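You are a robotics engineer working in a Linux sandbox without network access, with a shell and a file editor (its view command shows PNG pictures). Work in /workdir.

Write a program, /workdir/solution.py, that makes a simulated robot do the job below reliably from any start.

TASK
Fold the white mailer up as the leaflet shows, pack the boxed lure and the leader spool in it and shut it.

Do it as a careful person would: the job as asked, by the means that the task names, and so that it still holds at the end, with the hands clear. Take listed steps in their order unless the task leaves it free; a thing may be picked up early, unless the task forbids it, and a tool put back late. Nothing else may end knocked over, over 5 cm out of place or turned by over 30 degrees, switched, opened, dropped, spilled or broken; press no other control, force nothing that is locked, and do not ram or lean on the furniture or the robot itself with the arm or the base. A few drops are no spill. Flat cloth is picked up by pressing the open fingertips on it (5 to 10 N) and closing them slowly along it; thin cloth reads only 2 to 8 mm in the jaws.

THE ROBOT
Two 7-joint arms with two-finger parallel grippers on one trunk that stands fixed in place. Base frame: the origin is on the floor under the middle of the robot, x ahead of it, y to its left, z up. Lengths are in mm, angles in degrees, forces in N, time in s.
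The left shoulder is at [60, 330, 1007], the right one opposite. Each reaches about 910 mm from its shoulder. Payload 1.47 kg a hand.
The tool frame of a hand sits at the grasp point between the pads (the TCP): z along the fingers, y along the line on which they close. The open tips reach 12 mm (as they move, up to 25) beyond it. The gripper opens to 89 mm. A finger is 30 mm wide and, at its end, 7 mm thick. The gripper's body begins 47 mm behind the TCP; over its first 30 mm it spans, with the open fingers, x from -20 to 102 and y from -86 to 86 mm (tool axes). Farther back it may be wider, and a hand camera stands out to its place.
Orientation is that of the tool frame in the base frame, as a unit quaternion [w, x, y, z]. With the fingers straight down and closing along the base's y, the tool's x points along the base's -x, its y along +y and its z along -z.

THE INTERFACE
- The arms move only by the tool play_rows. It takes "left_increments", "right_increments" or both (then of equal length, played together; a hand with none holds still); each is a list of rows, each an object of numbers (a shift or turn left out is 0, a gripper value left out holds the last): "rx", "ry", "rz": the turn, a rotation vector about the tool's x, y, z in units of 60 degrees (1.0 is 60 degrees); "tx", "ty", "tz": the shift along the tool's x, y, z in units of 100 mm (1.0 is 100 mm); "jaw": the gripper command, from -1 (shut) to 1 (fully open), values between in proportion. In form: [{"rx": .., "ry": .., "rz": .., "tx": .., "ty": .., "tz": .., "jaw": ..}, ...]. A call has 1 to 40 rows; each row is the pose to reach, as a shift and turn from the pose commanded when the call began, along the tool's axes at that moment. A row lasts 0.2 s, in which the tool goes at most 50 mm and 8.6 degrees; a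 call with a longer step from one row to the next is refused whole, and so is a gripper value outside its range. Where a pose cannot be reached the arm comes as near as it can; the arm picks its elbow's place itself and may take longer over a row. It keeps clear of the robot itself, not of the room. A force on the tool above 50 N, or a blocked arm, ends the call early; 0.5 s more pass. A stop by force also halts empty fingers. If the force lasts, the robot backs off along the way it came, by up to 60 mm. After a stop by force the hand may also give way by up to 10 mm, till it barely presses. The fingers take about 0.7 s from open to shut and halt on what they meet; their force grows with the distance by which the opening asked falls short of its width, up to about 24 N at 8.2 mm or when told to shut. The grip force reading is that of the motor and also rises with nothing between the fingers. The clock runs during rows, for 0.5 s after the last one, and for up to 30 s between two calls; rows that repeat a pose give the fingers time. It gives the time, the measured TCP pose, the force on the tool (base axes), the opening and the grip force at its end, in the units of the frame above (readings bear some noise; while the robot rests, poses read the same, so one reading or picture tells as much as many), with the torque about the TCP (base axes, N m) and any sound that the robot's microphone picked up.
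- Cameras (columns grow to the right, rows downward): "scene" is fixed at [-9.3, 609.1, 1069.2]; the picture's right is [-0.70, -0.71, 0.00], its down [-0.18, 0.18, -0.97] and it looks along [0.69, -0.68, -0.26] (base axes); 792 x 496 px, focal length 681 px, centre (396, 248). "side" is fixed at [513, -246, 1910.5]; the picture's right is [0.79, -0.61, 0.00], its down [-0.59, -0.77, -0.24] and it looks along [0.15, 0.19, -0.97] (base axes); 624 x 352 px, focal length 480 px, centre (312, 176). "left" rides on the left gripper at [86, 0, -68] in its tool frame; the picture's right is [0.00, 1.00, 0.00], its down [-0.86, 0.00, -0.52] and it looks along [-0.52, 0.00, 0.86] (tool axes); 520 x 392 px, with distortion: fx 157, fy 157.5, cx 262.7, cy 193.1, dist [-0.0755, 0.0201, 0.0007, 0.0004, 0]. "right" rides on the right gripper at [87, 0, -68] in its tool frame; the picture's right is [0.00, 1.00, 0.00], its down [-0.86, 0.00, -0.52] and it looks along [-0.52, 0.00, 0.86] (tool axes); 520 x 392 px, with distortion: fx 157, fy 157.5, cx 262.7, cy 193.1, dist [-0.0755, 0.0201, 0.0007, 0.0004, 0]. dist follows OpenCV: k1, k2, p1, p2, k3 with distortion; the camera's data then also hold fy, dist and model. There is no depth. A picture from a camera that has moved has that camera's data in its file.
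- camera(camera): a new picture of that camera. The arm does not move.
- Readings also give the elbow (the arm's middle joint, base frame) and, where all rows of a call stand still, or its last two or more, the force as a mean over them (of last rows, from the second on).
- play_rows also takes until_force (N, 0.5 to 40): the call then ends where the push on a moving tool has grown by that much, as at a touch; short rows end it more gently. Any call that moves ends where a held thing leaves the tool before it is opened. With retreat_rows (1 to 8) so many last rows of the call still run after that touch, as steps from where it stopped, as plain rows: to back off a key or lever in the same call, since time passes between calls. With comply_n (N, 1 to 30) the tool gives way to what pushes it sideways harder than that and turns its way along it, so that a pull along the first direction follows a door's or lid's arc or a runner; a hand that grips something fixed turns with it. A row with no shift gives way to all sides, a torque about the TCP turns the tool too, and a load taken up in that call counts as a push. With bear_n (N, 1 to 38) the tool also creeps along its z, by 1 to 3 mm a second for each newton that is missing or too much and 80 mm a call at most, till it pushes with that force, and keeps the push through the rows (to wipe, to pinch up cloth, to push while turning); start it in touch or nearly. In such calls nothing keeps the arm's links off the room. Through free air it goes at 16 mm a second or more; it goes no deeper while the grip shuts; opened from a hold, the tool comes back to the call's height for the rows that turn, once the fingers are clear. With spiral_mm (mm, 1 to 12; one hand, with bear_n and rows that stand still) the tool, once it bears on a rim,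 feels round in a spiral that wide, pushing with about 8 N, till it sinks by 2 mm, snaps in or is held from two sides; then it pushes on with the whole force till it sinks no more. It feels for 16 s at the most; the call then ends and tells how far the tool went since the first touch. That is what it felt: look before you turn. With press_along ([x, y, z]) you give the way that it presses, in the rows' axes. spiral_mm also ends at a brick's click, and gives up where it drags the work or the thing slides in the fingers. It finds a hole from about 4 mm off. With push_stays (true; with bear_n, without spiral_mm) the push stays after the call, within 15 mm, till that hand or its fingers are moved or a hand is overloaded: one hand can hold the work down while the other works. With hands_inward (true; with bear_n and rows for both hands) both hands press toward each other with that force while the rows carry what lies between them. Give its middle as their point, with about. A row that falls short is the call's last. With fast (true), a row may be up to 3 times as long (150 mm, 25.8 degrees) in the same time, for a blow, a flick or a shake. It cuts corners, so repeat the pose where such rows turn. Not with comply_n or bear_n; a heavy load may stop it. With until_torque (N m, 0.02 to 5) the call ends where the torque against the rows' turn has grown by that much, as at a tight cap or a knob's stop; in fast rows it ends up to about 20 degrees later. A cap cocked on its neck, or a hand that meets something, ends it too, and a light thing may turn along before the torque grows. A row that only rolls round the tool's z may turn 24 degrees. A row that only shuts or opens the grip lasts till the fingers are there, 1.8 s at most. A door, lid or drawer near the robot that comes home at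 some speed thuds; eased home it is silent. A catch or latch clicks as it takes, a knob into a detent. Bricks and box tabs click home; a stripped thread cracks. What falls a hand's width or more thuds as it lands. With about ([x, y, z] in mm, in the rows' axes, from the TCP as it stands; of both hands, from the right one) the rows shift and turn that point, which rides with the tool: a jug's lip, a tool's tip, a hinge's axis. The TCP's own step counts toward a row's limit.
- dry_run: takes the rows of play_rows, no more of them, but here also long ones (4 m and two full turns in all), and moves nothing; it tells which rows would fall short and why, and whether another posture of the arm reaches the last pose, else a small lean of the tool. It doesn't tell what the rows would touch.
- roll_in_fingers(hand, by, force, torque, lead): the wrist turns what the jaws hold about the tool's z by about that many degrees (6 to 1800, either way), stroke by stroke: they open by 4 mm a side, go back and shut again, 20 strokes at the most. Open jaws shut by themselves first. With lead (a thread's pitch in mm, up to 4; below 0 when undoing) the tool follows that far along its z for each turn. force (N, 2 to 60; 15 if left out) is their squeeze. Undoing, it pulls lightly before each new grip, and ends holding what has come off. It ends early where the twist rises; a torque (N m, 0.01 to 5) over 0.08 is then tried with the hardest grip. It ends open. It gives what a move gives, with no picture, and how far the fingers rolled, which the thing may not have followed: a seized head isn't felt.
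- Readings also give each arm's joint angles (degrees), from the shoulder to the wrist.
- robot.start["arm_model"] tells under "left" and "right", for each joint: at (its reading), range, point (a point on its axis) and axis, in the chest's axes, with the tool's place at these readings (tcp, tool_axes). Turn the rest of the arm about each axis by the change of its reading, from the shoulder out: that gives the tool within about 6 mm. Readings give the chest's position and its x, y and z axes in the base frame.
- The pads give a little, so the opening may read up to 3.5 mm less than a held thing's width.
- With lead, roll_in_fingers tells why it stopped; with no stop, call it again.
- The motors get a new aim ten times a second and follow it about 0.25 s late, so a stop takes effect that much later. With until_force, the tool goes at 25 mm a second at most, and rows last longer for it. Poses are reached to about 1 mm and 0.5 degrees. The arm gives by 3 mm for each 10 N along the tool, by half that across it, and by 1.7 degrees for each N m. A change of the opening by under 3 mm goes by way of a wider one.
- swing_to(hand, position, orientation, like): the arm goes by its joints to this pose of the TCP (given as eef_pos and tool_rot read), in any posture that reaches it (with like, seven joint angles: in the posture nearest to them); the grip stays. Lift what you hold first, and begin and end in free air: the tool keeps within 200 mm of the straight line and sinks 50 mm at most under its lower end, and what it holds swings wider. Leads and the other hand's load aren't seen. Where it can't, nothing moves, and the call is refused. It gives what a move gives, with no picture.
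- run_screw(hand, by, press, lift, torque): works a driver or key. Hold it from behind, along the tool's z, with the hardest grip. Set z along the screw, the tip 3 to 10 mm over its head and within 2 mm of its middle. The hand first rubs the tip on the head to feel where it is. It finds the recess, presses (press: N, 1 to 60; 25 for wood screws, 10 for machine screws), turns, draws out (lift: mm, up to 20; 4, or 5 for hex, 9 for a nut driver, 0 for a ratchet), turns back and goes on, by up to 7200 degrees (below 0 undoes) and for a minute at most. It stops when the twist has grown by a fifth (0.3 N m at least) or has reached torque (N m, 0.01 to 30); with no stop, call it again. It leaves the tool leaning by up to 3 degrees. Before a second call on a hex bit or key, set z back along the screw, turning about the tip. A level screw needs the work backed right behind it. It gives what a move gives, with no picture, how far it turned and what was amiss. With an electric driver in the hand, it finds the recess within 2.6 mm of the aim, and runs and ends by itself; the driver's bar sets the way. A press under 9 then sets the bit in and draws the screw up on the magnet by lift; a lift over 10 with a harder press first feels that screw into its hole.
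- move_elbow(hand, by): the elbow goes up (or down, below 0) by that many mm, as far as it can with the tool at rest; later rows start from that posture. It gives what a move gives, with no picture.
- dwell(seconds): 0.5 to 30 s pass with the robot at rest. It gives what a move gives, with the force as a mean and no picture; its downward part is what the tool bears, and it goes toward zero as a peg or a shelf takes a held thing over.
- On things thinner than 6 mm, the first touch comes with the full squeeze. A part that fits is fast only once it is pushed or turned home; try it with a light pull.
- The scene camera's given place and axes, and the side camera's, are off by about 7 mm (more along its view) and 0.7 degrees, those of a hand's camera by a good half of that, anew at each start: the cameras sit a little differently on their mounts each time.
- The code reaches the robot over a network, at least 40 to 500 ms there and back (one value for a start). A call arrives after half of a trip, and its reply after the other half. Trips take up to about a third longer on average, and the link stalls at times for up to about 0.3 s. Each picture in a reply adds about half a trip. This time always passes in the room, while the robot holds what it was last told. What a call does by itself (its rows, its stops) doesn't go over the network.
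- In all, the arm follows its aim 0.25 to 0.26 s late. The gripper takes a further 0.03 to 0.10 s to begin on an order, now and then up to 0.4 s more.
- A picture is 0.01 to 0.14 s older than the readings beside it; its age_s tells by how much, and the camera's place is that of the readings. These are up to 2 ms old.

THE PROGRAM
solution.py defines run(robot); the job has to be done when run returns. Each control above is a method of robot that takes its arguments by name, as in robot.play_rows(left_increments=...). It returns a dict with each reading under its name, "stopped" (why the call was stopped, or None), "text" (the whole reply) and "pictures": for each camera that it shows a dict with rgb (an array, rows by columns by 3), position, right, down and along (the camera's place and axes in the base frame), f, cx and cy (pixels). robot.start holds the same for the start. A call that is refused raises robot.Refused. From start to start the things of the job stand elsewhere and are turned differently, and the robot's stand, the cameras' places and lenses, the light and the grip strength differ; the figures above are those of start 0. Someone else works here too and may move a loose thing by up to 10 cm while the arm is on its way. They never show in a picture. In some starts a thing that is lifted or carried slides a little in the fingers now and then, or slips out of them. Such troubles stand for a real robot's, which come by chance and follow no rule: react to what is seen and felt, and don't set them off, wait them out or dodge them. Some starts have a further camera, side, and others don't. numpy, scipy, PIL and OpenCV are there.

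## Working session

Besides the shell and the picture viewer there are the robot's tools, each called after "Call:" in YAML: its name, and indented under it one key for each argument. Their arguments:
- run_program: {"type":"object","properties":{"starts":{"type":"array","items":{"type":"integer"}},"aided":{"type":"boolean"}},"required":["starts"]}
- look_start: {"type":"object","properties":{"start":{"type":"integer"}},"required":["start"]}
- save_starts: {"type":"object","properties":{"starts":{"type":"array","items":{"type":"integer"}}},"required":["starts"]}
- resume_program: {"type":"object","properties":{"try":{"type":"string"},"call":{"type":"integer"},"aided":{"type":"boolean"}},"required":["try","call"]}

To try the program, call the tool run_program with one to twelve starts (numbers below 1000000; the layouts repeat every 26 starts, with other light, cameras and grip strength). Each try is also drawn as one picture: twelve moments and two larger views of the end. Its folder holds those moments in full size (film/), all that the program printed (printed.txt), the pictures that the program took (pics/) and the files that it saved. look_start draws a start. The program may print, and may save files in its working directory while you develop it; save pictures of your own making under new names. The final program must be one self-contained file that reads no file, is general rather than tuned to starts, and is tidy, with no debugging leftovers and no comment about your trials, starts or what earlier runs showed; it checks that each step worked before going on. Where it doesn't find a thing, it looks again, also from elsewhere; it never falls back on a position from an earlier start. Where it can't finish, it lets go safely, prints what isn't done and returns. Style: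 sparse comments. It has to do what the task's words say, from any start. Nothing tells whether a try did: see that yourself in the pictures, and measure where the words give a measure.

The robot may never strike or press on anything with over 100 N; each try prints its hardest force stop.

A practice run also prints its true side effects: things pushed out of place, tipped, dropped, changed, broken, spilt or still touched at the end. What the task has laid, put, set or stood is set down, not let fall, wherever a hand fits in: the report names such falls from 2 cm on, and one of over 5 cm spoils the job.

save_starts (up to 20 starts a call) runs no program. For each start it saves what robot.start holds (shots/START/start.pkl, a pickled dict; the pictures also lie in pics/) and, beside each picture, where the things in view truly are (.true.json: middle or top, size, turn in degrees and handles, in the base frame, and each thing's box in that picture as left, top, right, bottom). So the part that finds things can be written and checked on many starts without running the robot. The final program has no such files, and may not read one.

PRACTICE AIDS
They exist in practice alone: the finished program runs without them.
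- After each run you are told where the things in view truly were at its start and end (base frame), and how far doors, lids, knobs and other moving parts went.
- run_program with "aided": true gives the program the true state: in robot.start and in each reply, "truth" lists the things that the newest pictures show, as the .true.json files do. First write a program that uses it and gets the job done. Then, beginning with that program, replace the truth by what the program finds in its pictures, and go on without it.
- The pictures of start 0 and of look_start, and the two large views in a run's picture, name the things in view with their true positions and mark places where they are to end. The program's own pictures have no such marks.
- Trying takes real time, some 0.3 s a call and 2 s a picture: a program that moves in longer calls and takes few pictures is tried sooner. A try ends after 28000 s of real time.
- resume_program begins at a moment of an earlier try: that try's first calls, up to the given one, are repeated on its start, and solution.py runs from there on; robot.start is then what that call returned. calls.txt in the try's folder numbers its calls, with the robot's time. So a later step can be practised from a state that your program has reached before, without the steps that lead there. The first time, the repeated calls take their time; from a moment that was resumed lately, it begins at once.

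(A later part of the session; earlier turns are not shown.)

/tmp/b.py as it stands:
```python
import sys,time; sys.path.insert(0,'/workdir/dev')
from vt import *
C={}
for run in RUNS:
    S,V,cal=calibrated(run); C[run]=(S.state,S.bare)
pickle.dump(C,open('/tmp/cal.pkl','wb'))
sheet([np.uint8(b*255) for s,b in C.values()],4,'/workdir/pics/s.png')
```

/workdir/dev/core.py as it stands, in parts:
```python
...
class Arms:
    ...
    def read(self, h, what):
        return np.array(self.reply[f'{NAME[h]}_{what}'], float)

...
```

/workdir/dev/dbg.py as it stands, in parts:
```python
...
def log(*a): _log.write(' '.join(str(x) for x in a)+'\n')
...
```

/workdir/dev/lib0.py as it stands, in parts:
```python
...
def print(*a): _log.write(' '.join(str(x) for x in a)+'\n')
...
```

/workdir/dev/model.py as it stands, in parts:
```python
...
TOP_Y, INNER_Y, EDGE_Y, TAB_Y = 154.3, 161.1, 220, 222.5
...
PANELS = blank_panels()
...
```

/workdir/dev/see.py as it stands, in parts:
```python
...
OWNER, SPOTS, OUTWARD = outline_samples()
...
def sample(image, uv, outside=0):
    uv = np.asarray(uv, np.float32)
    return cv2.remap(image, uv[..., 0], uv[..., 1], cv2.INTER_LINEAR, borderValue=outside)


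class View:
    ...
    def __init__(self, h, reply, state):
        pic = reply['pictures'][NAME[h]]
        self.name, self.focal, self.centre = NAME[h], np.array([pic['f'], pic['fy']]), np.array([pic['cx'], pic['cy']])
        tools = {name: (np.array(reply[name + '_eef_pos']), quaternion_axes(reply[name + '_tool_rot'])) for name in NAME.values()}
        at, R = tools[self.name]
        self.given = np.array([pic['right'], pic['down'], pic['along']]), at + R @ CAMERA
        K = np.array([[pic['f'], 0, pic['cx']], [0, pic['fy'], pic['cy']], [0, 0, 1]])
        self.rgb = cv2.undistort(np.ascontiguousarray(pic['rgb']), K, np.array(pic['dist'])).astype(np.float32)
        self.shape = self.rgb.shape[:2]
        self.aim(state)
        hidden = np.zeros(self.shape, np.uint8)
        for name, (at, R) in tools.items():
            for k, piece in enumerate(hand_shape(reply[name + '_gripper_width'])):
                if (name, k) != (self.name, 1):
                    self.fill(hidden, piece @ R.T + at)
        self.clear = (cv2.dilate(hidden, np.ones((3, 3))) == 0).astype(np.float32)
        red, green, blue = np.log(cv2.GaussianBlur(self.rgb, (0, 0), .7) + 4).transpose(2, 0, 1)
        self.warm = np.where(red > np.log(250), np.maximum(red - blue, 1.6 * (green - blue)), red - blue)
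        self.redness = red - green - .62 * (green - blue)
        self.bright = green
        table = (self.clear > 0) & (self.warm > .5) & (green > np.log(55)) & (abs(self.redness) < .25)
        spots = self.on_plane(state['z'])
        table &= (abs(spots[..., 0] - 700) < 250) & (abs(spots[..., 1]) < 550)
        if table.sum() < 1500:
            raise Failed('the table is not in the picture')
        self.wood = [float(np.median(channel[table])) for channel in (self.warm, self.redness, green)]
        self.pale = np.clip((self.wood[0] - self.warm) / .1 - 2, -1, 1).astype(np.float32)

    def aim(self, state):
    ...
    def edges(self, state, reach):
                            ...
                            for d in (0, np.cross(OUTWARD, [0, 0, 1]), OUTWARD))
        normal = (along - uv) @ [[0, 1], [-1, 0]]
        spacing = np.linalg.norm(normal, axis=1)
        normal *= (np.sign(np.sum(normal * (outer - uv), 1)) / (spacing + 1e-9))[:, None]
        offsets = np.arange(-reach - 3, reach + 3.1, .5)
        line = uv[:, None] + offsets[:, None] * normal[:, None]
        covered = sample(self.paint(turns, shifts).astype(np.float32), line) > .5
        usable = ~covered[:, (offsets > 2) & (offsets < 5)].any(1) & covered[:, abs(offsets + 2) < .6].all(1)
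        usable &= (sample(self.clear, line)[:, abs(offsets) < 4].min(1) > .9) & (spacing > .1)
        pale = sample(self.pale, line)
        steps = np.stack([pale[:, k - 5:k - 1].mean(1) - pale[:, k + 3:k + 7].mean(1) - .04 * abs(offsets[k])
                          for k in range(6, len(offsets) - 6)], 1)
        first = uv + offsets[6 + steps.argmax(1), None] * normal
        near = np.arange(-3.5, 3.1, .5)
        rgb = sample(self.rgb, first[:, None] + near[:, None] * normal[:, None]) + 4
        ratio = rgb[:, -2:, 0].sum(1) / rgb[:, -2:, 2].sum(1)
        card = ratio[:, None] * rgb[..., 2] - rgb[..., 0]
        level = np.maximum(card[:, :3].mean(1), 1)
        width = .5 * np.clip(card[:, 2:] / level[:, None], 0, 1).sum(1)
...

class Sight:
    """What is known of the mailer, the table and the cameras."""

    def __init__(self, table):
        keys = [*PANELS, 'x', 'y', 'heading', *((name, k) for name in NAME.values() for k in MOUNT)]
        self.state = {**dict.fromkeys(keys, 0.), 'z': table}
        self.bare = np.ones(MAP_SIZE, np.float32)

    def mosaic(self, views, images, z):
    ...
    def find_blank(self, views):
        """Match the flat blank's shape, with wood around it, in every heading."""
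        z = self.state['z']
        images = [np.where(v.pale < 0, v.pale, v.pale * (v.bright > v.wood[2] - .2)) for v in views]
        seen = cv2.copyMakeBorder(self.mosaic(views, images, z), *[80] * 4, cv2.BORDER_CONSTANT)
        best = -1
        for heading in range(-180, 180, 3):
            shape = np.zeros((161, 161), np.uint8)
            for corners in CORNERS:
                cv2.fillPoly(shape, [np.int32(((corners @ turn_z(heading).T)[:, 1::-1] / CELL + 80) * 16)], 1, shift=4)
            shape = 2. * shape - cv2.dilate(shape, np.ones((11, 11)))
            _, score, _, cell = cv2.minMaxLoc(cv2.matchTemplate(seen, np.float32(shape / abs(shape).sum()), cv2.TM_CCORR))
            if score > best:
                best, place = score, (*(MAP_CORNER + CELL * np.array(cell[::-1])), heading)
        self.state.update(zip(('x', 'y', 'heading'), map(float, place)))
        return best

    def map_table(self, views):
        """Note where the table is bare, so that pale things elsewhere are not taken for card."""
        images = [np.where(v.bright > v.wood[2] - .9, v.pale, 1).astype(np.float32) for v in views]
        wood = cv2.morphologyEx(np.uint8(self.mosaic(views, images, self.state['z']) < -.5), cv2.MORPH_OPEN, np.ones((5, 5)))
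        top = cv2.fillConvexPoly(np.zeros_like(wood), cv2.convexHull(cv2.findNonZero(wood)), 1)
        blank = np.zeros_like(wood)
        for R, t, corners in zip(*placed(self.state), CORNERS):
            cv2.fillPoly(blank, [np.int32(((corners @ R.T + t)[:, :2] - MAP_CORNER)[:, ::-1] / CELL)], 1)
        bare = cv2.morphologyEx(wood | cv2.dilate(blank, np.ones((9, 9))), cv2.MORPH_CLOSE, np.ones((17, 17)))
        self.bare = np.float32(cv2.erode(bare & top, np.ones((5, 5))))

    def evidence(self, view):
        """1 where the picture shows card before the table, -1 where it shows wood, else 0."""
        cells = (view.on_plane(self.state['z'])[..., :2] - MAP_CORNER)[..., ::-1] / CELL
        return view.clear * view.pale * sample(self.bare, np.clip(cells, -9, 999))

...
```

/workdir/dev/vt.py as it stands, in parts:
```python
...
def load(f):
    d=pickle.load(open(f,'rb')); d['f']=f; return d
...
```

View /workdir/pics/s.png

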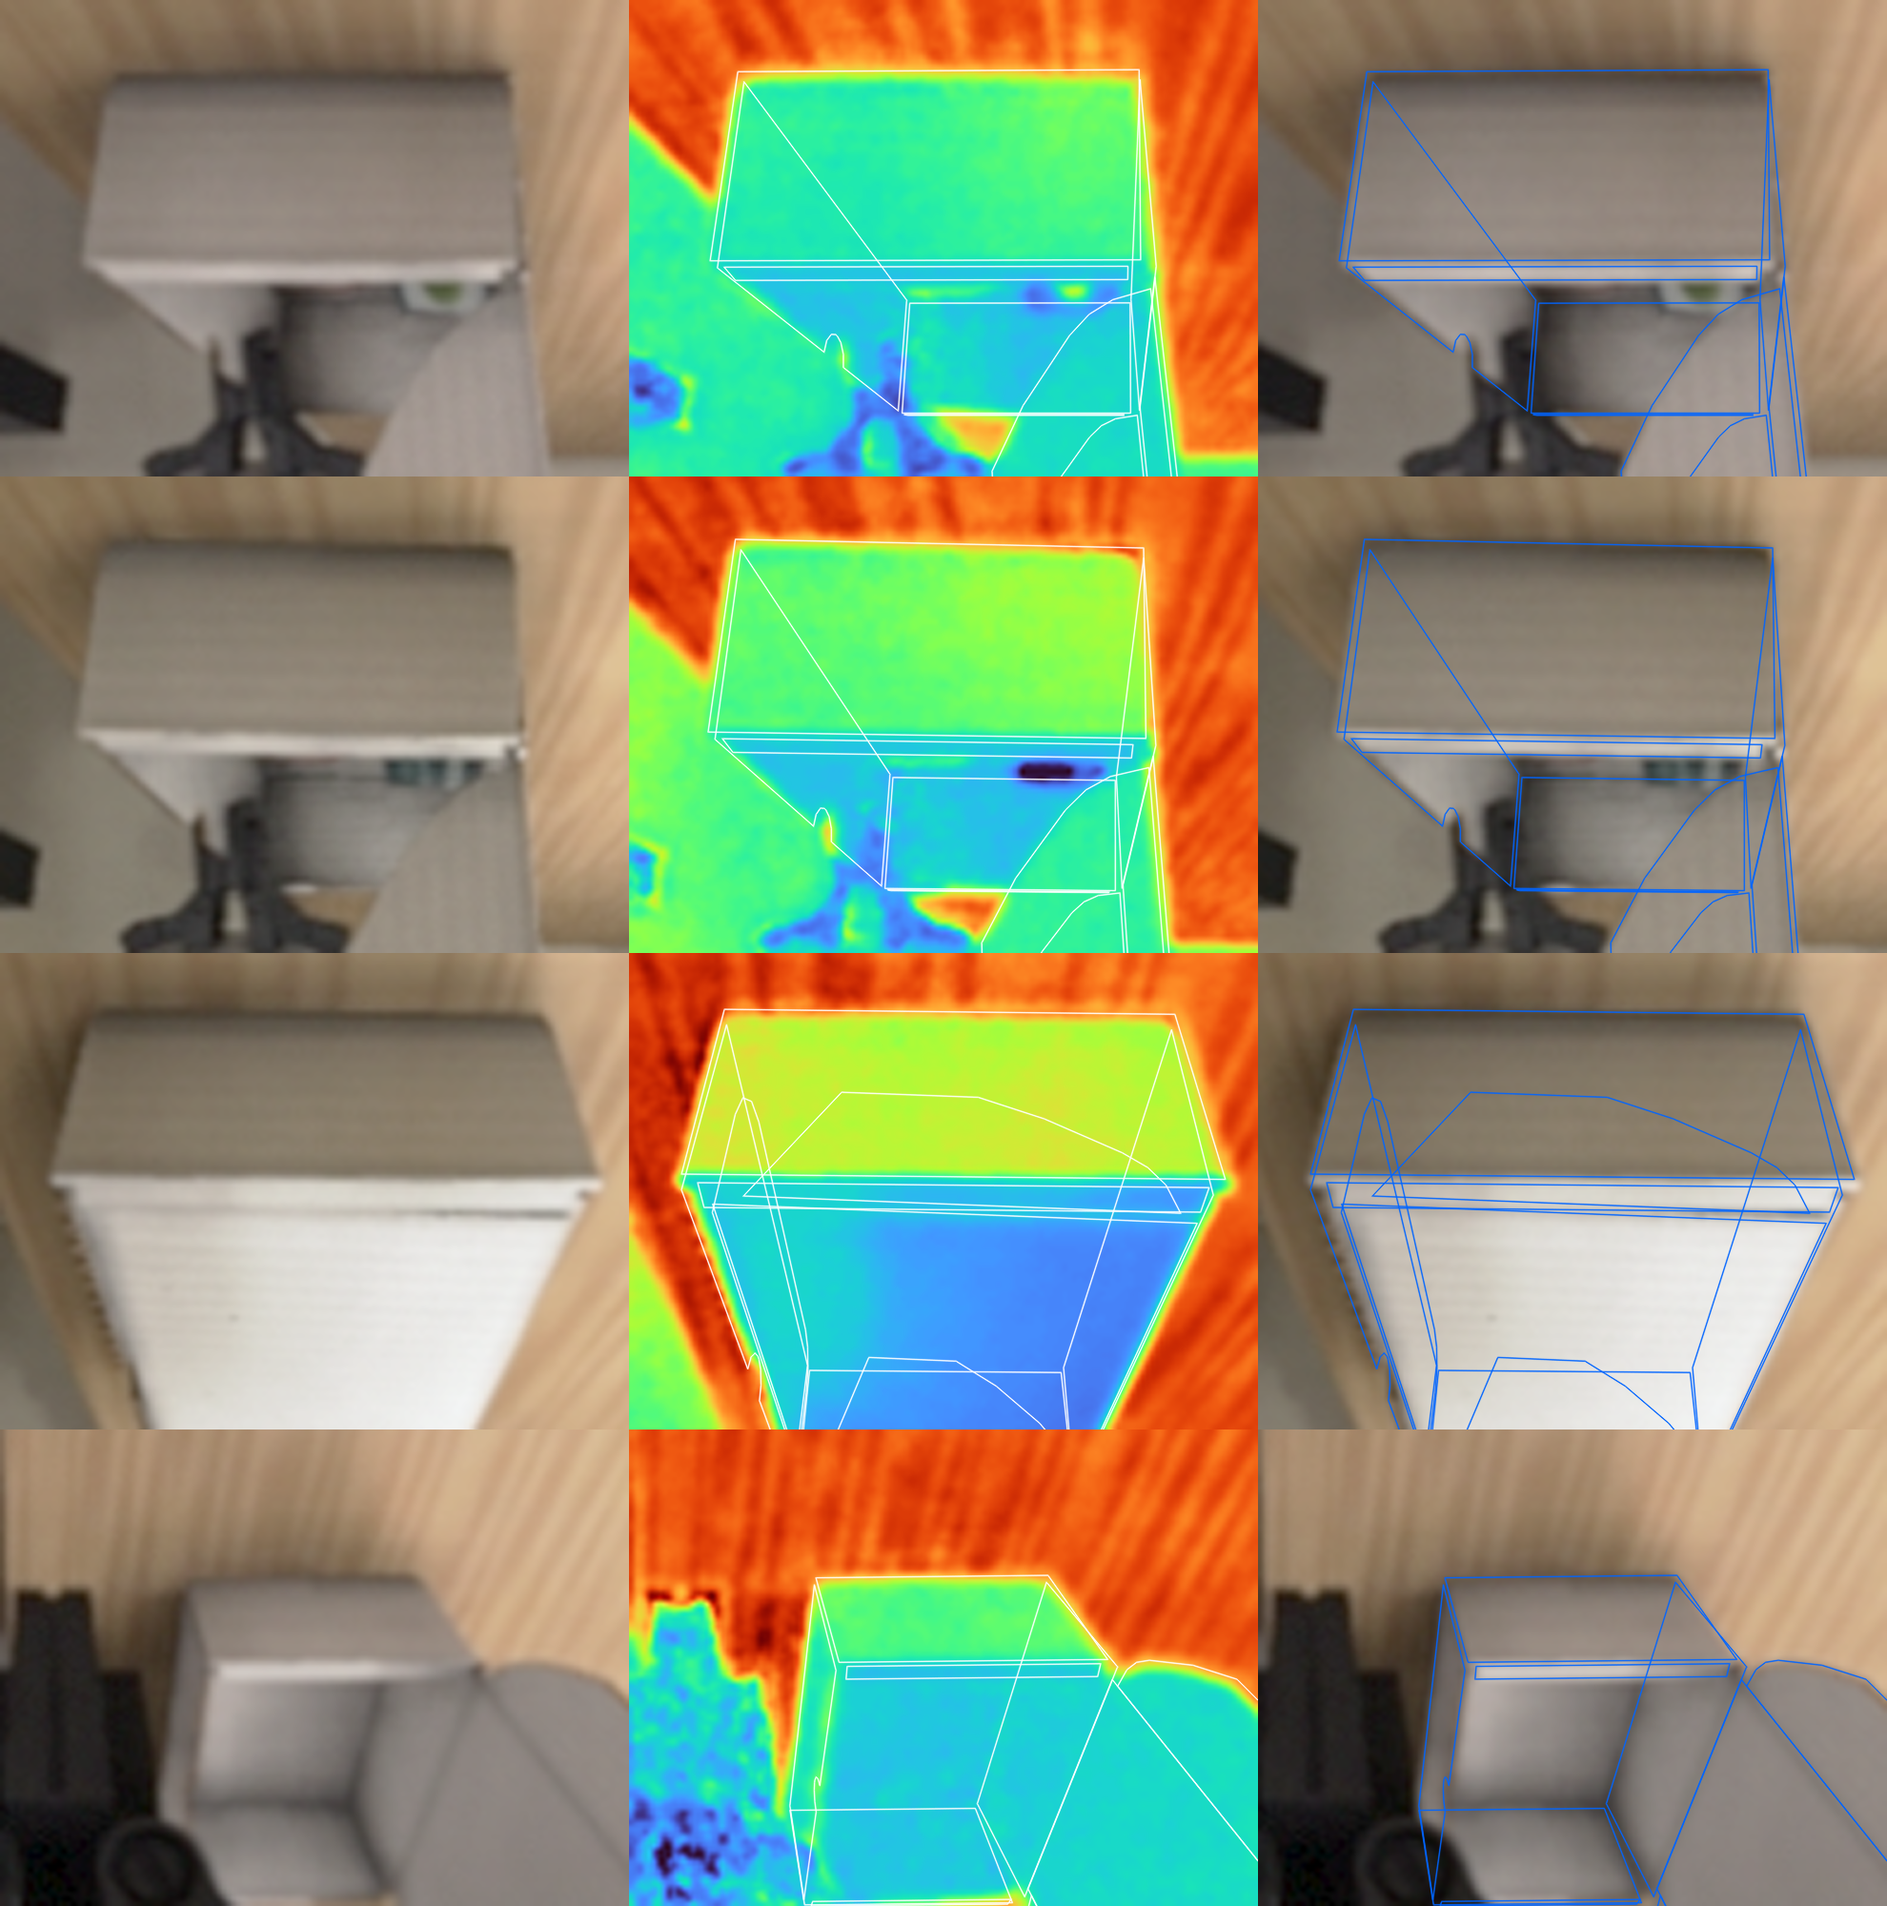

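```bash
cd /workdir/dev; python3 - <<'E'
s=open('see.py').read()
a=s.index("        pale = sample(self.pale, line)\n"); b=s.index("class Sight:")
s=s[:a]+'''        names = np.array(list(PANELS))[OWNER]
        ridge = (names == self.name + ' outer') & (abs(SPOTS[:, 1]) == TOP_Y) & (facing < 0) & (state[self.name + ' top'] > 60)
        usable = (usable | ridge) & (sample(self.clear, line)[:, abs(offsets) < 4].min(1) > .9) & (spacing > .1)
        rising = np.where(ridge[:, None], .5 * sample(self.bright, line),
                          np.clip(sample(self.warm, line) - self.wood[0], -.4, .05))
        steps = np.stack([rising[:, k + 2:k + 6].mean(1) - rising[:, k - 5:k - 1].mean(1) - .006 * abs(offsets[k])
                          for k in range(6, len(offsets) - 6)], 1)
        first = uv + offsets[6 + steps.argmax(1), None] * normal
        near = np.arange(-3, 3.1, .5)
        rgb = sample(self.rgb, first[:, None] + near[:, None] * normal[:, None]) + 4
        ratio = rgb[:, -2:, 0].sum(1) / rgb[:, -2:, 2].sum(1)
        card = np.where(ridge[:, None], -rgb[..., 1], ratio[:, None] * rgb[..., 2] - rgb[..., 0])
        slope = (card[:, :-2] - card[:, 2:])[:, 1:-1]
        peak = np.maximum(slope - .5 * slope.max(1, keepdims=True), 1e-6)
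        found = usable & (steps.max(1) > .1) & (slope.max(1) > 2) & (ridge | (abs(np.log(ratio) - self.wood[0]) < .25))
        places = first + (peak @ near[2:-2] / peak.sum(1))[:, None] * normal
        return np.flatnonzero(found), spots[found], places[found], normal[found]


'''+s[b:]
s=s.replace("        usable &= (sample(self.clear, line)[:, abs(offsets) < 4].min(1) > .9) & (spacing > .1)\n","")
s=s.replace("table &= (abs(spots[..., 0] - 700) < 250) & (abs(spots[..., 1]) < 550)","table &= (spots[..., 0] > 460) & (np.hypot(spots[..., 0] - state['x'], spots[..., 1] - state['y']) < 420)")
s=s.replace("        self.pale = np.clip((self.wood[0] - self.warm) / .1 - 2, -1, 1).astype(np.float32)\n","""
    def pale(self, limit):
        \"\"\"From -1 for wood to 1 for what is less warm than wood by more than the limit.\"\"\"
        return np.float32(np.clip((self.wood[0] - self.warm - limit) / .06, -1, 1))
""")
s=s.replace("np.where(v.pale < 0, v.pale, v.pale * (v.bright > v.wood[2] - .2))","np.minimum(v.pale(.25), v.bright > v.wood[2] - .2)")
s=s.replace("v.bright > v.wood[2] - .9, v.pale, 1)","v.bright > v.wood[2] - .9, v.pale(.22), 1)").replace("view.clear * view.pale *","view.clear * view.pale(.13) *")
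s=s.replace("self.state = {**dict.fromkeys(keys, 0.), 'z': table}","self.state = {**dict.fromkeys(keys, 0.), 'x': 620., 'z': table}")
open('see.py','w').write(s)
E
python3 /tmp/b.py | grep start | cut -c1-150; python3 /tmp/c.py 056_start116 | cut -c1-150
cat > /tmp/e.py <<'E'
import glob,json,numpy as np
for s in range(26):
    T={}
    for f in glob.glob(f'/workdir/shots/{s}/pics/*.true.json'):
        t=json.load(open(f)); t=t.get('things',t) if isinstance(t,dict) else t
        T.update({x['name']:x for x in t})
    o=[]
    for n,x in T.items():
        if n.startswith('white mailer ') : continue
        c=x.get('centre') or x.get('top'); o.append(f"{n[:12]}({c[0]:.0f},{c[1]:.0f},{(x.get('yaw',0)+(90 if n=='white mailer' else 0)+180)%360-180:.0f})")
    print(s,*sorted(o))
E
python3 /tmp/e.py; tail -3 /workdir/runs/056_start110/calls.txt
```

```text
056_start110 0.92 [ 4.35 -3.53 -0.56] [ 4.22 -2.96 -0.44] cal [-0.46  0.32  0.05] 1033 1036 0.23 bl [0.17 0.3  0.14 0.42 0.18 0.28] 
056_start111 0.88 [-5.69 -0.23  0.01] [-7.33  5.07 -0.39] cal [-0.38 -0.42  0.06] 894 901 0.22 bl [0.15 0.24 0.07 0.27 0.04 0.14] 
056_start113 0.88 [ 0.56 -5.38  0.96] [-1.61 -6.92 -0.02] cal [-0.24 -0.01 -0.01] 884 885 0.19 bl [0.18 0.08 0.06 0.1  0.11 0.15] 
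056_start115 0.89 [ 3.44 -3.82  0.6 ] [ 3.44 -4.41 -0.38] cal [0.36 0.47 0.03] 970 972 0.22 bl [ 0.03  0.09 -0.06  0.06  0.12  0.09] 
056_start116 0.92 [-2.23 -1.05 -0.89] [-1.16 -2.47 -0.18] cal [ 0.02 -0.19 -0.04] 903 904 0.19 bl [ 0.24 -0.02  0.12  0.1   0.13  0.07] 
056_start121 0.92 [ 0.59 -2.87  0.33] [ 0.41 -2.5   0.91] cal [-0.28  0.15  0.01] 868 869 0.18 bl [0.23 0.35 0.19 0.42 0.15 0.36] 
056_start128 0.89 [-2.92 -0.01 -0.9 ] [-1.51 -4.41  0.38] cal [-0.06 -0.22  0.01] 896 898 0.18 bl [ 0.04  0.05 -0.05  0.11 -0.09  0.23] 
056_start129 0.92 [5.33 1.83 1.01] [ 4.03  1.16 -0.2 ] cal [-0.12  0.1  -0.09] 909 910 0.21 bl [ 0.01 -0.03 -0.11 -0.    0.02 -0.01] 
055_start119 0.91 [ 0.25 -0.85 -0.2 ] [ 0.17  1.52 -0.22] cal [ 0.15  0.2  -0.02] 883 886 0.20 bl [ 0.31 -0.01  0.11  0.03  0.27  0.04] 
055_start126 0.91 [ 5.35  4.25 -1.29] [ 3.16 -1.53 -0.07] cal [ 0.11 -0.28  0.12] 937 939 0.24 bl [-0.    0.17 -0.04  0.2   0.13  0.31] 
055_start105 0.92 [ 4.43  3.36 -0.11] [2.69 4.27 0.19] cal [ 0.03 -0.36  0.03] 890 891 0.19 bl [0.18 0.05 0.07 0.1  0.15 0.11] 
054_start108 0.91 [-2.67  1.93  0.12] [-4.96  4.24 -0.42] cal [-0.03  0.04  0.02] 938 940 0.23 bl [0.2  0.1  0.09 0.03 0.18 0.09] 
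054_start114 0.88 [ 3.28 -4.13 -0.06] [ 1.09 -0.58 -0.06] cal [-0.07 -0.11 -0.01] 888 889 0.20 bl [ 0.29 -0.    0.22  0.12  0.31  0.03] 
054_start118 0.92 [-1.28  1.18 -0.69] [-0.04 -2.08  0.23] cal [-0.24 -0.02  0.12] 1016 1017 0.18 bl [0.31 0.31 0.16 0.27 0.16 0.33] 
032 right [-1.8 -4.4  0.5] [ 0.3 -0.7 -0.1] [0.5 0.6 0.2] 28 35 0.5s l+1(8)
037 left [-3.6  2.1  0.2] [-0.8 -0.5  0.1] [0.3 0.4 0.1] 222 239 0.5s f+7(5) l-0(1)
053 left [1.6 0.1 0.3] [ 0.8 -0.4  0. ] [0.4 0.2 0.1] 131 135 0.6s f-11(8) b-0(0) l+0(1)
064 right [ 2.4 -2.4 -0.5] [-0.4 -0.1  0.2] [1.4 0.6 0.5] 83 91 1.1s f-0(6) b+2(2) l-3(3) lbe+7(8) rbe+1(2)
069 right [ 0.1 -0.7  0.1] [ 0.3 -0.2 -0. ] [1.3 0.6 0.4] 94 102 1.1s f+0(2) b+2(2) l-4(3) lbe+1(8) rbe+0(2)
074 right [-2.6 -0.7  0.8] [0.5 0.4 0.1] [0.5 0.6 0.2] 145 163 1.0s f+2(7) b+2(1) l-3(2) lbe-1(8) rbe+3(2)
083 right [-3.5 -1.4  1.3] [0.4 0.3 0. ] [0.4 0.3 0.1] 148 173 0.9s f-1(1) b+2(1) l-3(1) lbe-2(8) rfe+8(8) rbe+10(8)
094 right [1.8 5.3 0.4] [ 1.   1.5 -0.1] [0.2 0.6 0.1] 188 260 1.0s f-2(1) b+0(0) l-2(0) lbe+2(1) rfe+2(8) rbe+1(8) ro+2(1) rt-6(5) ri+2(5)
110 left [5.1 0.1 1.3] [-0.9 -0.4 -0.4] [0.7 0.6 0.3] 158 167 0.8s f-15(1) b+2(1) l-3(2) lbe-1(2) rfe+7(8) rbe+3(8)
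117 left [ 4.4 -0.9  2.2] [-0.9 -0.6 -0.4] [0.7 0.6 0.3] 154 165 0.8s f-15(1) b+1(1) l-2(2) lbe-2(1) rfe+10(8) rbe+1(8)
126 left [ 0.2  1.5 -0.1] [-0.2 -0.5 -0.2] [0.7 0.3 0.3] 134 162 1.4s f-0(1) b+0(1) l-1(2) lfe-1(8) lbe+9(8) rfe-2(8) rbe-6(7)
137 left [ 1.2 -8.   0.1] [ 0.8 -1.9  0.4] [0.2 0.5 0.1] 201 271 1.4s f-3(1) b+1(0) l-1(0) lfe-5(8) lbe+3(8) lo-1(1) lt-7(5) li+4(5) rfe-11(8) rbe+2(7
156 left [ 2.2  0.9 -5.1] [-0.1 -0.9 -0.9] [0.6 0.4 0.4] 152 183 0.9s f+10(6) b+0(1) l-1(2) lfe+2(5) lbe+3(8) rfe-1(8) rbe-5(8)
157 right [9.3 1.9 3.4] [-2.9  1.7  0.4] [1.2 0.5 0.7] 114 130 0.9s f+4(6) b-1(2) l-1(2) lfe+5(8) lbe+7(8) rfe-1(5) rbe-9(2)
162 left [ 1.3 -0.1  0.3] [-0.9 -1.2  0.1] [0.4 0.3 0.3] 106 151 0.9s f-10(3) b+7(5) l-1(8) lfe+0(8) lbe-4(6) rfe+2(8) rbe-1(8)
169 left [1.5 0.8 0.8] [-0.8 -1.1 -0.2] [0.3 0.3 0.3] 134 193 0.9s f+0(1) b+1(8) l+0(8) lfe-5(2) lbe+8(8) rfe+5(8) rbe+2(8)
172 left [ 2.1 -1.2 -0.4] [ 1.  -5.2 -0.6] [1.2 1.4 0.9] 66 78 0.9s f-1(8) b-5(8) l+3(8) lfe-1(8) lbe-2(8) rfe+2(8) rbe-2(8)
176 right [-10.2   1.8   0.5] [-3.2  1.7  0.6] [1.2 0.5 0.7] 108 128 1.1s f-6(8) b-1(2) l-1(2) lfe+3(8) lbe-3(8) rfe+4(8) rbe-10(2)
191 left [9.3 0.  1.6] [ 3.5  0.5 -0.1] [2.8 0.2 0.1] 73 89 0.9s f-3(3) b+2(3) l-1(4) lfe+3(8) lbe-7(1) rfe-0(8) rbe-13(5)
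198 right [0.7 1.4 1.8] [ 0.5  0.2 -0. ] [0.6 0.6 0.3] 90 142 0.9s f-2(8) b-0(1) l-4(8) lfe-7(8) lbe+7(8) rfe-8(8) rbe-7(1)
205 right [1.4 1.2 0.3] [-0.6  1.  -0.1] [0.3 0.2 0.2] 182 242 1.0s f+1(1) b-2(1) l-2(8) lfe+13(8) lbe-1(8) rfe+5(8) rbe-9(1)
210 right [-5.5 -2.5  2.5] [-3.8 -1.7  2.2] [0.7 0.4 0.3] 21 32 1.0s f-4(8) b-0(1) l-0(2) lfe-2(8) lbe-0(8) rfe-7(8) rbe-4(8)
214 right [-7.6 -0.9  1.4] [-4.  -2.9 -0. ] [4. 4. 2.] 0 0 0.9s f+0(8) b-4(8) l-6(8) lfe+7(8) lbe+2(8) rfe-15(8) rbe+1(8)
218 left [ 2.2 -0.1 -0.7] [-0.7 -1.5 -0.6] [0.6 0.4 0.4] 154 191 1.1s f-14(2) b+1(1) l-2(2) lfe+2(8) lbe-8(2) rfe+6(8) rbe+3(8)
223 right [-0.5  1.6 -0.4] [ 0.3 -0.2  0. ] [0.2 0.2 0.1] 137 198 1.1s f-1(0) b-0(3) l-1(8) lfe-2(8) lbe+6(8) rfe-17(1) rbe-9(3)
226 right [ 0.3  1.7 -0.3] [-0.6  2.1 -0.9] [0.5 0.6 0.5] 148 176 1.0s f+5(2) b-1(2) l-1(2) lfe-1(8) lbe+0(8) rfe+3(8) rbe-10(2)
231 right [8.8 3.6 3.4] [-0.4  3.2 -1.4] [0.6 0.7 0.6] 97 112 1.1s f-5(8) b-3(2) l+1(2) lfe+1(8) lbe-1(8) rfe+8(8) rbe+3(8)
235 right [-2.6  2.4  2.9] [-0.4  2.8 -0.1] [0.5 0.7 0.4] 160 184 1.0s f-7(1) b-2(1) l+1(2) lfe+5(8) lbe-7(8) rfe-12(3) rbe-6(8)
246 left [ 1.8  1.5 -2.6] [-0.5 -2.  -0.4] [0.5 0.6 0.3] 199 255 1.2s f+7(2) b+0(1) l-1(2) lfe+2(3) lbe+4(8) rfe-5(8) rbe-7(8) rw-4(8)
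251 left [ 3.7 -1.3 -1.5] [-1.4 -1.1 -1. ] [0.6 0.7 0.3] 147 192 0.9s f-8(1) b-0(2) l-0(3) lfe-6(3) lbe-9(4) rfe-5(8) rbe+2(8) rw+2(8)
263 left [6.4 2.  4.2] [ 6.7 -2.   2.4] [0.9 0.5 0.6] 116 162 1.0s f-13(2) b-1(1) l+2(1) t+1(8) lfe+0(8) lbe+7(8) lw+0(8) rfe-3(7) rbe+4(8) rw+5(8)
273 right [-1.8 14.7  0.9] [-0.4  1.5  0.4] [0.5 0.6 0.4] 159 188 1.0s f-3(4) b+1(1) l-1(2) t+5(8) lfe-4(8) lbe+10(8) lw-4(8) rfe+5(8) rbe-8(3) rw+9(8
297 left [4.  0.9 1.2] [ 1.3 -0.2  0.5] [0.4 0.2 0.2] 188 253 1.2s f-0(0) b+0(0) l-0(1) t+1(7) lfe+3(8) lbe-3(1) lw+2(8) rfe-2(8) rbe-4(8) rw-1(8)
298 right [ 1.5  6.2 -4.6] [-0.8  1.6 -0.1] [0.4 0.5 0.2] 244 267 1.3s f-7(1) b-1(1) l+2(1) t-0(2) lfe-1(8) lbe-1(8) lw+2(8) rfe+9(8) rbe-3(2) rw+7(8)
0 boxed lure(649,284,15) leader spool(753,-236,122) white mailer(568,0,25)
1 boxed lure(621,326,-151) leader spool(573,-346,-125) white mailer(579,-59,27)
2 boxed lure(642,282,58) leader spool(839,-250,-34) white mailer(683,-10,-146)
3 boxed lure(873,407,-95) leader spool(725,-274,-3) white mailer(685,36,177)
4 boxed lure(792,488,-178) leader spool(681,-189,-34) white mailer(571,122,-6)
5 boxed lure(768,257,-170) leader spool(730,-207,-34) white mailer(631,31,129)
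6 boxed lure(741,325,-150) leader spool(647,-311,83) white mailer(580,48,-17)
7 boxed lure(686,269,107) leader spool(769,-155,-3) white mailer(570,0,21)
8 boxed lure(567,186,-83) leader spool(848,-370,113) white mailer(631,-164,142)
9 boxed lure(816,393,71) leader spool(712,-311,57) white mailer(535,-35,8)
10 boxed lure(791,503,161) leader spool(790,-108,36) white mailer(557,112,-18)
11 boxed lure(791,186,18) leader spool(750,-429,114) white mailer(568,-96,11)
12 boxed lure(769,363,66) leader spool(783,-180,110) white mailer(570,113,4)
13 boxed lure(791,298,-120) leader spool(745,-188,-41) white mailer(567,23,-3)
14 boxed lure(814,281,-65) leader spool(720,-341,-109) white mailer(561,-161,13)
15 boxed lure(673,495,-123) leader spool(739,-189,8) white mailer(608,117,15)
16 boxed lure(816,292,-82) leader spool(720,-406,177) white mailer(580,-58,-24)
17 boxed lure(781,210,-99) leader spool(683,-345,49) teal t-shirt(819,555,0) white mailer(583,-17,-3)
18 boxed lure(698,280,-63) leader spool(745,-362,-129) white mailer(569,-6,9)
19 boxed lure(834,271,-78) leader spool(747,-217,36) white mailer(569,102,-22)
20 boxed lure(760,393,-82) leader spool(702,-333,72) white mailer(611,-12,151)
21 boxed lure(586,310,-177) leader spool(736,-168,101) white mailer(614,71,-118)
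22 boxed lure(778,313,-4) leader spool(721,-222,112) white mailer(579,60,-5)
23 boxed lure(781,262,99) leader spool(652,-338,86) white mailer(572,48,-4)
24 boxed lure(843,331,-83) leader spool(661,-277,81) white mailer(595,76,-20)
25 boxed lure(688,445,-16) leader spool(667,-256,63) white mailer(579,94,11)
268 619.0 s camera
269 619.1 s camera
270 619.2 s camera
```

```bash
cd /workdir; for s in 116 113 128 115; do echo == $s; grep -A3 -E "^boxed lure|^leader spool|picked|slipped" runs/056_start$s/log.txt | grep -E "^boxed|^leader|on thing|dragged|picked|slipped|STOP|^lure|^spool" | cut -c1-120; done; for s in 110 113 115 116 121 128 129; do echo == $s; grep -E "slid:" runs/056_start$s/log.txt | sed 's/.*M/M/' | tr '\n' ' '; echo; done; grep -E "B push|B twist|B up" runs/056*/log.txt runs/055*/log.txt | cut -c6-130
```

```text
== 116
boxed lure [769. 363. 740.] 709.7675675881507
  [164] STOP stopped in row 4 (left hand): the force on the tool changed by as much as was asked; the commanded pose now
[166] on thing: lF[-2.   0.   4.3] w0
[167] dragged: lF[1.1 0.5 4.8] w0
boxed lure [684. 358. 740.] 624.627889226858
[174] picked: lF[ 0.2 -0.2 -0.3] w44
leader spool [ 783. -180.  740.] 738.3962350933272
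  [200] STOP stopped in row 4 (right hand): the force on the tool changed by as much as was asked; the commanded pose no
[202] on thing: rF[-0.8 -0.   3.7] w0
[203] dragged: rF[0.8 0.1 4.2] w0
leader spool [ 656. -206.  740.] 608.762679539408
leader spool [ 616. -293.  740.] 557.2297551279903
[216] picked: rF[ 0.1 -0.1 -0.2] w54
spool [-21.   -2.6   0. ]
== 113
boxed lure [816. 393. 740.] 758.6204584639146
  [161] STOP stopped in row 4 (left hand): the force on the tool changed by as much as was asked; the commanded pose now
[163] on thing: lF[-1.3 -0.4  4.1] w0
[164] dragged: lF[ 0.8 -0.   5.1] w0
boxed lure [679. 382. 740.] 621.1803280851705
[171] picked: lF[-0.1  0.1 -0.3] w44
leader spool [ 712. -311.  740.] 652.2767817422294
[196] picked: rF[ 0.   0.  -0.3] w54 ri=99
spool [-20.  -2.   0.]
== 128
boxed lure [843. 330. 740.] 783.0
  [163] STOP stopped in row 4 (left hand): the force on the tool changed by as much as was asked; the commanded pose now
[165] on thing: lF[-0.9 -0.6  4.3] w0
[166] dragged: lF[-0.2 -1.5  4.1] w0
boxed lure [688. 332. 740.] 628.0031847053007
[175] picked: lF[-0.1  0.3 -0.1] w44
leader spool [ 661. -278.  740.] 603.2453895389503
[201] picked: rF[-0.   0.1 -0.1] w54
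spool [-22.   0.   0.]
== 115
boxed lure [791. 186. 740.] 745.0483205806185
  [161] STOP stopped in row 4 (left hand): the force on the tool changed by as much as was asked; the commanded pose now
[163] on thing: lF[-1.5  0.6  4.2] w0
[164] dragged: lF[ 0.4 -0.2  5.4] w0
boxed lure [674. 209. 740.] 625.8090763164114
[171] picked: lF[-0.1 -0.1 -0.2] w44
leader spool [ 750. -429.  740.] 697.0659940063064
  [196] STOP stopped in row 4 (right hand): the force on the tool changed by as much as was asked; the commanded pose no
[198] on thing: rF[-1.1  0.1  3.8] w0
[199] dragged: rF[ 1.1 -0.3  4.2] w0
leader spool [ 671. -418.  740.] 617.3046249624249
[208] picked: rF[-0.  -0.1 -0.2] w54
spool [-23.    0.4   0. ]
== 110
M[529, 22, 741, -7, 0] M[506, 10, 741, -2, 0] 
== 113
M[514, 1, 741, 3, 0] M[507, 11, 741, -1, 0] 
== 115
M[507, -32, 741, 2, 0] M[508, 20, 741, -1, 0] 
== 116
M[504, 47, 741, 1, 0] M[506, 4, 741, 0, 0] 
== 121
M[510, 15, 741, 0, 0] 
== 128
M[540, 28, 741, -5, 0] M[507, 8, 741, -1, 0] 
== 129
M[512, 27, 741, 1, 0] M[505, 5, 741, 0, 0] 
056_start110/log.txt:[41] B push: lF[6.8 3.4 0.3] w72
056_start110/log.txt:[42] B twist: lF[ 4.   2.4 -0.6] w71 B=3 L=3 M[509, 12, 741, -3, 0]
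056_start110/log.txt:[43] B up: lF[1.7 0.6 0.4] w71 B=58 L=11 lw=8
056_start111/log.txt:[46] B push: lF[8.4 4.8 0.1] w72 M[510, 11, 741, 2, 0]
056_start111/log.txt:[47] B twist: lF[4.4 2.4 0.1] w71 B=4 L=4
056_start111/log.txt:[48] B up: lF[-0.4 -0.2  0.2] w70 B=1 L=-2
056_start113/log.txt:[41] B push: lF[ 5.6  2.2 -0.3] w72
056_start113/log.txt:[42] B twist: lF[ 3.7  0.5 -0.2] w71 B=4 L=3
056_start113/log.txt:[43] B up: lF[ 1.3 -0.3 -0.5] w70 B=57 lw=7 L=11
056_start115/log.txt:[41] B push: lF[ 7.3  2.5 -0.2] w72
056_start115/log.txt:[42] B twist: lF[4.9 1.3 0.1] w71 B=4 L=3 M[509, 22, 741, -1, 0]
056_start115/log.txt:[43] B up: lF[ 1.5  1.2 -0.1] w71 lw=8 B=58 L=11
056_start116/log.txt:[41] B push: lF[ 6.7  2.9 -0.1] w71
056_start116/log.txt:[42] B twist: lF[4.  1.8 0.1] w71 B=3 L=3 M[507, 5, 741, 0, 0]
056_start116/log.txt:[43] B up: lF[ 1.6  0.3 -0.3] w70 B=58 lw=8 L=11
056_start121/log.txt:[36] B push: lF[ 6.1  3.  -0.3] w71
056_start121/log.txt:[37] B twist: lF[5.1 1.7 0.2] w71 B=4 L=3 M[510, 16, 741, 0, 0]
056_start121/log.txt:[38] B up: lF[ 1.5  0.3 -0.2] w71 B=57 lw=8 L=11
056_start128/log.txt:[41] B push: lF[6.6 2.9 0.3] w72
056_start128/log.txt:[42] B twist: lF[ 3.7  1.7 -0.2] w71 B=4 L=4 M[508, 9, 741, -1, 0]
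056_start128/log.txt:[43] B up: lF[1.4 0.6 0.6] w70 B=58 L=11 lw=7
056_start129/log.txt:[41] B push: lF[5.  1.9 0.3] w71
056_start129/log.txt:[42] B twist: lF[3.5 0.5 0. ] w71 B=3 L=3
056_start129/log.txt:[43] B up: lF[ 1.2  0.8 -0.1] w71 B=57 L=11 lw=6
055_start105/log.txt:[41] B push: lF[6.  2.9 0.2] w71
055_start105/log.txt:[42] B twist: lF[ 4.8  1.4 -0.1] w71 B=4 L=3 M[505, 16, 741, 1, 0]
055_start105/log.txt:[43] B up: lF[1.9 0.6 0.9] w70 lw=7 B=58 L=12
055_start110/log.txt:[41] B push: lF[ 5.2  2.1 -0.2] w70
055_start110/log.txt:[42] B twist: lF[ 3.7  1.2 -0.2] w70 B=4 L=3 M[511, 14, 741, -3, 0]
055_start110/log.txt:[43] B up: lF[1.4 1.  0. ] w70 B=57 L=11 lw=7
055_start111/log.txt:[41] B push: lF[ 7.3  3.4 -0. ] w72
055_start111/log.txt:[42] B twist: lF[4.9 1.5 0. ] w71 B=4 L=3 M[512, 10, 741, 2, 0]
055_start111/log.txt:[43] B up: lF[1.5 1.  0.4] w70 B=58 lw=7 L=11
055_start113/log.txt:[41] B push: lF[5.2 1.6 0.2] w71
055_start113/log.txt:[42] B twist: lF[3.2 0.4 0. ] w71 B=3 L=3
055_start113/log.txt:[43] B up: lF[ 1.3  0.2 -0.1] w70 B=57 lw=7 L=11
055_start116/log.txt:[41] B push: lF[ 5.6  1.7 -0.1] w71
055_start116/log.txt:[42] B twist: lF[ 3.3  1.5 -0.6] w71 B=2 L=3
055_start116/log.txt:[43] B up: lF[ 1.2 -0.1  0.3] w70 B=57 lw=9 L=11
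055_start119/log.txt:[41] B push: lF[6.8 3.3 0.3] w72 M[504, 2, 741, 1, 0]
055_start119/log.txt:[42] B twist: lF[4.4 2.1 0.2] w72 B=4 L=3
055_start119/log.txt:[43] B up: lF[ 1.4  0.5 -0.6] w70 lw=7 B=58 L=11
055_start126/log.txt:[36] B push: lF[6.2 2.4 0.1] w71
055_start126/log.txt:[37] B twist: lF[ 4.6  1.8 -0.5] w71 B=2 L=2 M[504, 3, 741, 1, 0]
055_start126/log.txt:[38] B up: lF[1.9 1.9 1. ] w71 B=56 L=12 lw=11
055_start128/log.txt:[41] B push: lF[6.1 2.6 0.3] w71
055_start128/log.txt:[42] B twist: lF[ 4.6  2.  -0.1] w71 B=2 L=2 M[507, 10, 741, -3, 0]
055_start128/log.txt:[43] B up: lF[1.6 1.3 0.8] w70 B=57 L=12 lw=10
```

```bash
cd /workdir; for s in 110 113 115 121 128 129; do echo == $s; sed -n '/steady: lF/,$p' runs/056_start$s/log.txt | grep -vE "end:" | cut -c1-100 | sed 's/lF\[[^]]*\] w[0-9]* //' | head -14| tail -13; done
```

```text
== 110
   err [ 0.5  1.5 -0.4]
[249] tuck (0, 70, 43): rF[ 0.2 -0.4  1.2] w61 L=4 T=69
[250] tuck (2, 90, 41): rF[-0.4  1.5  2. ] w61 L=8 T=86
[251] tuck (4, 112, 38): rF[-0.3  0.1  4. ] w60 T=106
[252] lid 25: rF[-0.7 -0.4  4.5] w39 B=91 L=21 T=112
[253] lid 45: rF[-1.  -1.2  4.1] w44 L=40
[254] lid 60: rF[-3.3 -0.7  6.4] w50 L=55
[255] lid 69: rF[-2.9 -0.2  5.6] w53 L=65
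[256] lid 78: rF[-2.1 -0.7  4.8] w63 L=73 T=107
[257] tuck rel: rF[0.  0.5 1.1] w89 T=102
[258] lid 93: rF[ 0.1 -0.3  3.2] w89 F=89 L=91 T=88
[260] lid pressed: rF[ 1.9 -0.6  6.9] w90
[262] lid rel:
== 113
   err [-0.   0.2  0.2]
[257] tuck (0, 70, 43): rF[ 0.1 -0.9  1.2] w60 L=4 T=69
[258] tuck (2, 90, 41): rF[-0.4  1.2  2.2] w60 L=8 T=87
[259] tuck (4, 112, 38): rF[-0.6  0.1  3.3] w60 T=106
[260] lid 25: rF[0.1 0.  4.7] w39 B=91 L=22 T=109
[261] lid 45: rF[-0.9  0.9  3.6] w43 L=42 T=113
[262] lid 60: rF[-2.8  0.1  5.2] w51 L=56 T=109
[263] lid 69: rF[-3.3 -0.2  5.7] w54 L=65
[264] lid 78: rF[-2.9 -1.   5.1] w63 L=74 T=103
[265] tuck rel: rF[ 0.1 -0.2 -0.1] w89
[266] lid 93: rF[ 0.8 -0.5  2.4] w89 L=91 T=88
[268] lid pressed: rF[ 1.4 -1.   5.8] w90
[270] lid rel:
== 115
   err [0. 1. 0.]
[269] tuck (0, 70, 43): rF[-0.1 -0.   1.6] w60 L=4 T=67
[270] tuck (2, 90, 41): rF[ 0.1 -0.4  2.6] w60 L=7 T=86
[271] tuck (4, 112, 38): rF[-0.8  0.1  4. ] w61 T=107
[272] lid 25: rF[-0.5  0.3  3.6] w40 B=91 L=22 T=111
[273] lid 45: rF[-0.2  0.4  3.5] w44 L=42
[274] lid 60: rF[-3.6 -0.6  6.3] w50 L=56
[275] lid 69: rF[-2.7 -0.6  5.8] w52 L=66
[276] lid 78: rF[-2.3 -0.3  5.7] w64 F=90 L=72 T=105
[277] tuck rel: rF[1.6 0.5 2.5] w89 T=102
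[278] lid 93: rF[ 1.2 -0.4  2.1] w89 L=91 T=88
[280] lid pressed: rF[ 1.6 -0.6  6.9] w90
[282] lid rel:
== 121
   err [ 0.9  1.1 -0.1]
[254] tuck (0, 70, 43): rF[-0.3  0.2  1.5] w60 L=4 T=68
[255] tuck (2, 90, 41): rF[-0.3 -0.7  2.5] w60 L=7 T=88
[256] tuck (4, 112, 38): rF[-0.7 -1.5  3.9] w60 T=108
[257] lid 25: rF[-0.1 -0.3  4.6] w40 B=91 L=21 T=110
[258] lid 45: rF[-1.4 -1.   6.1] w45 L=40
[259] lid 60: rF[-3.2 -1.6  6.3] w52 L=55
[260] lid 69: rF[-2.5 -0.6  5.3] w56 L=66
[261] lid 78: rF[-1.8  0.8  4.4] w64 L=73 T=103
[262] tuck rel: rF[1.2 0.5 1.4] w89
[263] lid 93: rF[ 1.1 -0.2  3.4] w89 L=91 T=88
[265] lid pressed: rF[ 2.  -0.7  7.2] w90
[267] lid rel:
== 128
   err [ 0.9 -2.5  0.3]
[262] tuck (0, 70, 43): rF[-0.1  0.2  1.4] w60 L=4 T=69
[263] tuck (2, 90, 41): rF[-0.2  0.7  2. ] w60 L=7 T=87
[264] tuck (4, 112, 38): rF[-0.7  0.9  3.4] w60 T=107
[265] lid 25: rF[0.1 0.1 4.9] w40 B=91 L=21 T=110
[266] lid 45: rF[-0.6  0.8  5.1] w45 L=40
[267] lid 60: rF[-3.2 -1.3  5.9] w52 L=55 T=111
[268] lid 69: rF[-3.2 -0.3  6.2] w55 L=64 T=110
[269] lid 78: rF[-1.7  0.4  4.3] w64 L=73 T=107
[270] tuck rel: rF[ 0.3 -0.2  1.4] w89 T=102
[271] lid 93: rF[ 1.9 -0.3  3.6] w89 F=89 L=91 T=88
[273] lid pressed: rF[2.2 0.3 6.8] w90
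[275] lid rel:
== 129
   err [-0.9 -1.2  0.5]
[248] tuck (0, 70, 43): rF[0.1 0.1 1.2] w60 L=4 T=71
[249] tuck (2, 90, 41): rF[ 0.2 -0.   2.1] w60 L=8 T=87
[250] tuck (4, 112, 38): rF[-0.5 -0.4  3.4] w60 T=105
[251] lid 25: rF[-0.  -1.1  5. ] w39 B=91 L=22 T=108
[252] lid 45: rF[-1.5 -0.6  5.2] w45 L=41
[253] lid 60: rF[-2.9 -0.5  5.2] w51 L=56
[254] lid 69: rF[-1.5  0.2  4.3] w55 L=65 T=106
[255] lid 78: rF[-1.  -0.8  3.5] w63 L=74 T=101
[256] tuck rel: rF[ 0.4 -0.1  0.2] w89
[257] lid 93: rF[ 1.1 -0.4  2.4] w89 L=91 T=88
[259] lid pressed: rF[ 1.6 -0.3  6.6] w90
[261] lid rel:
```

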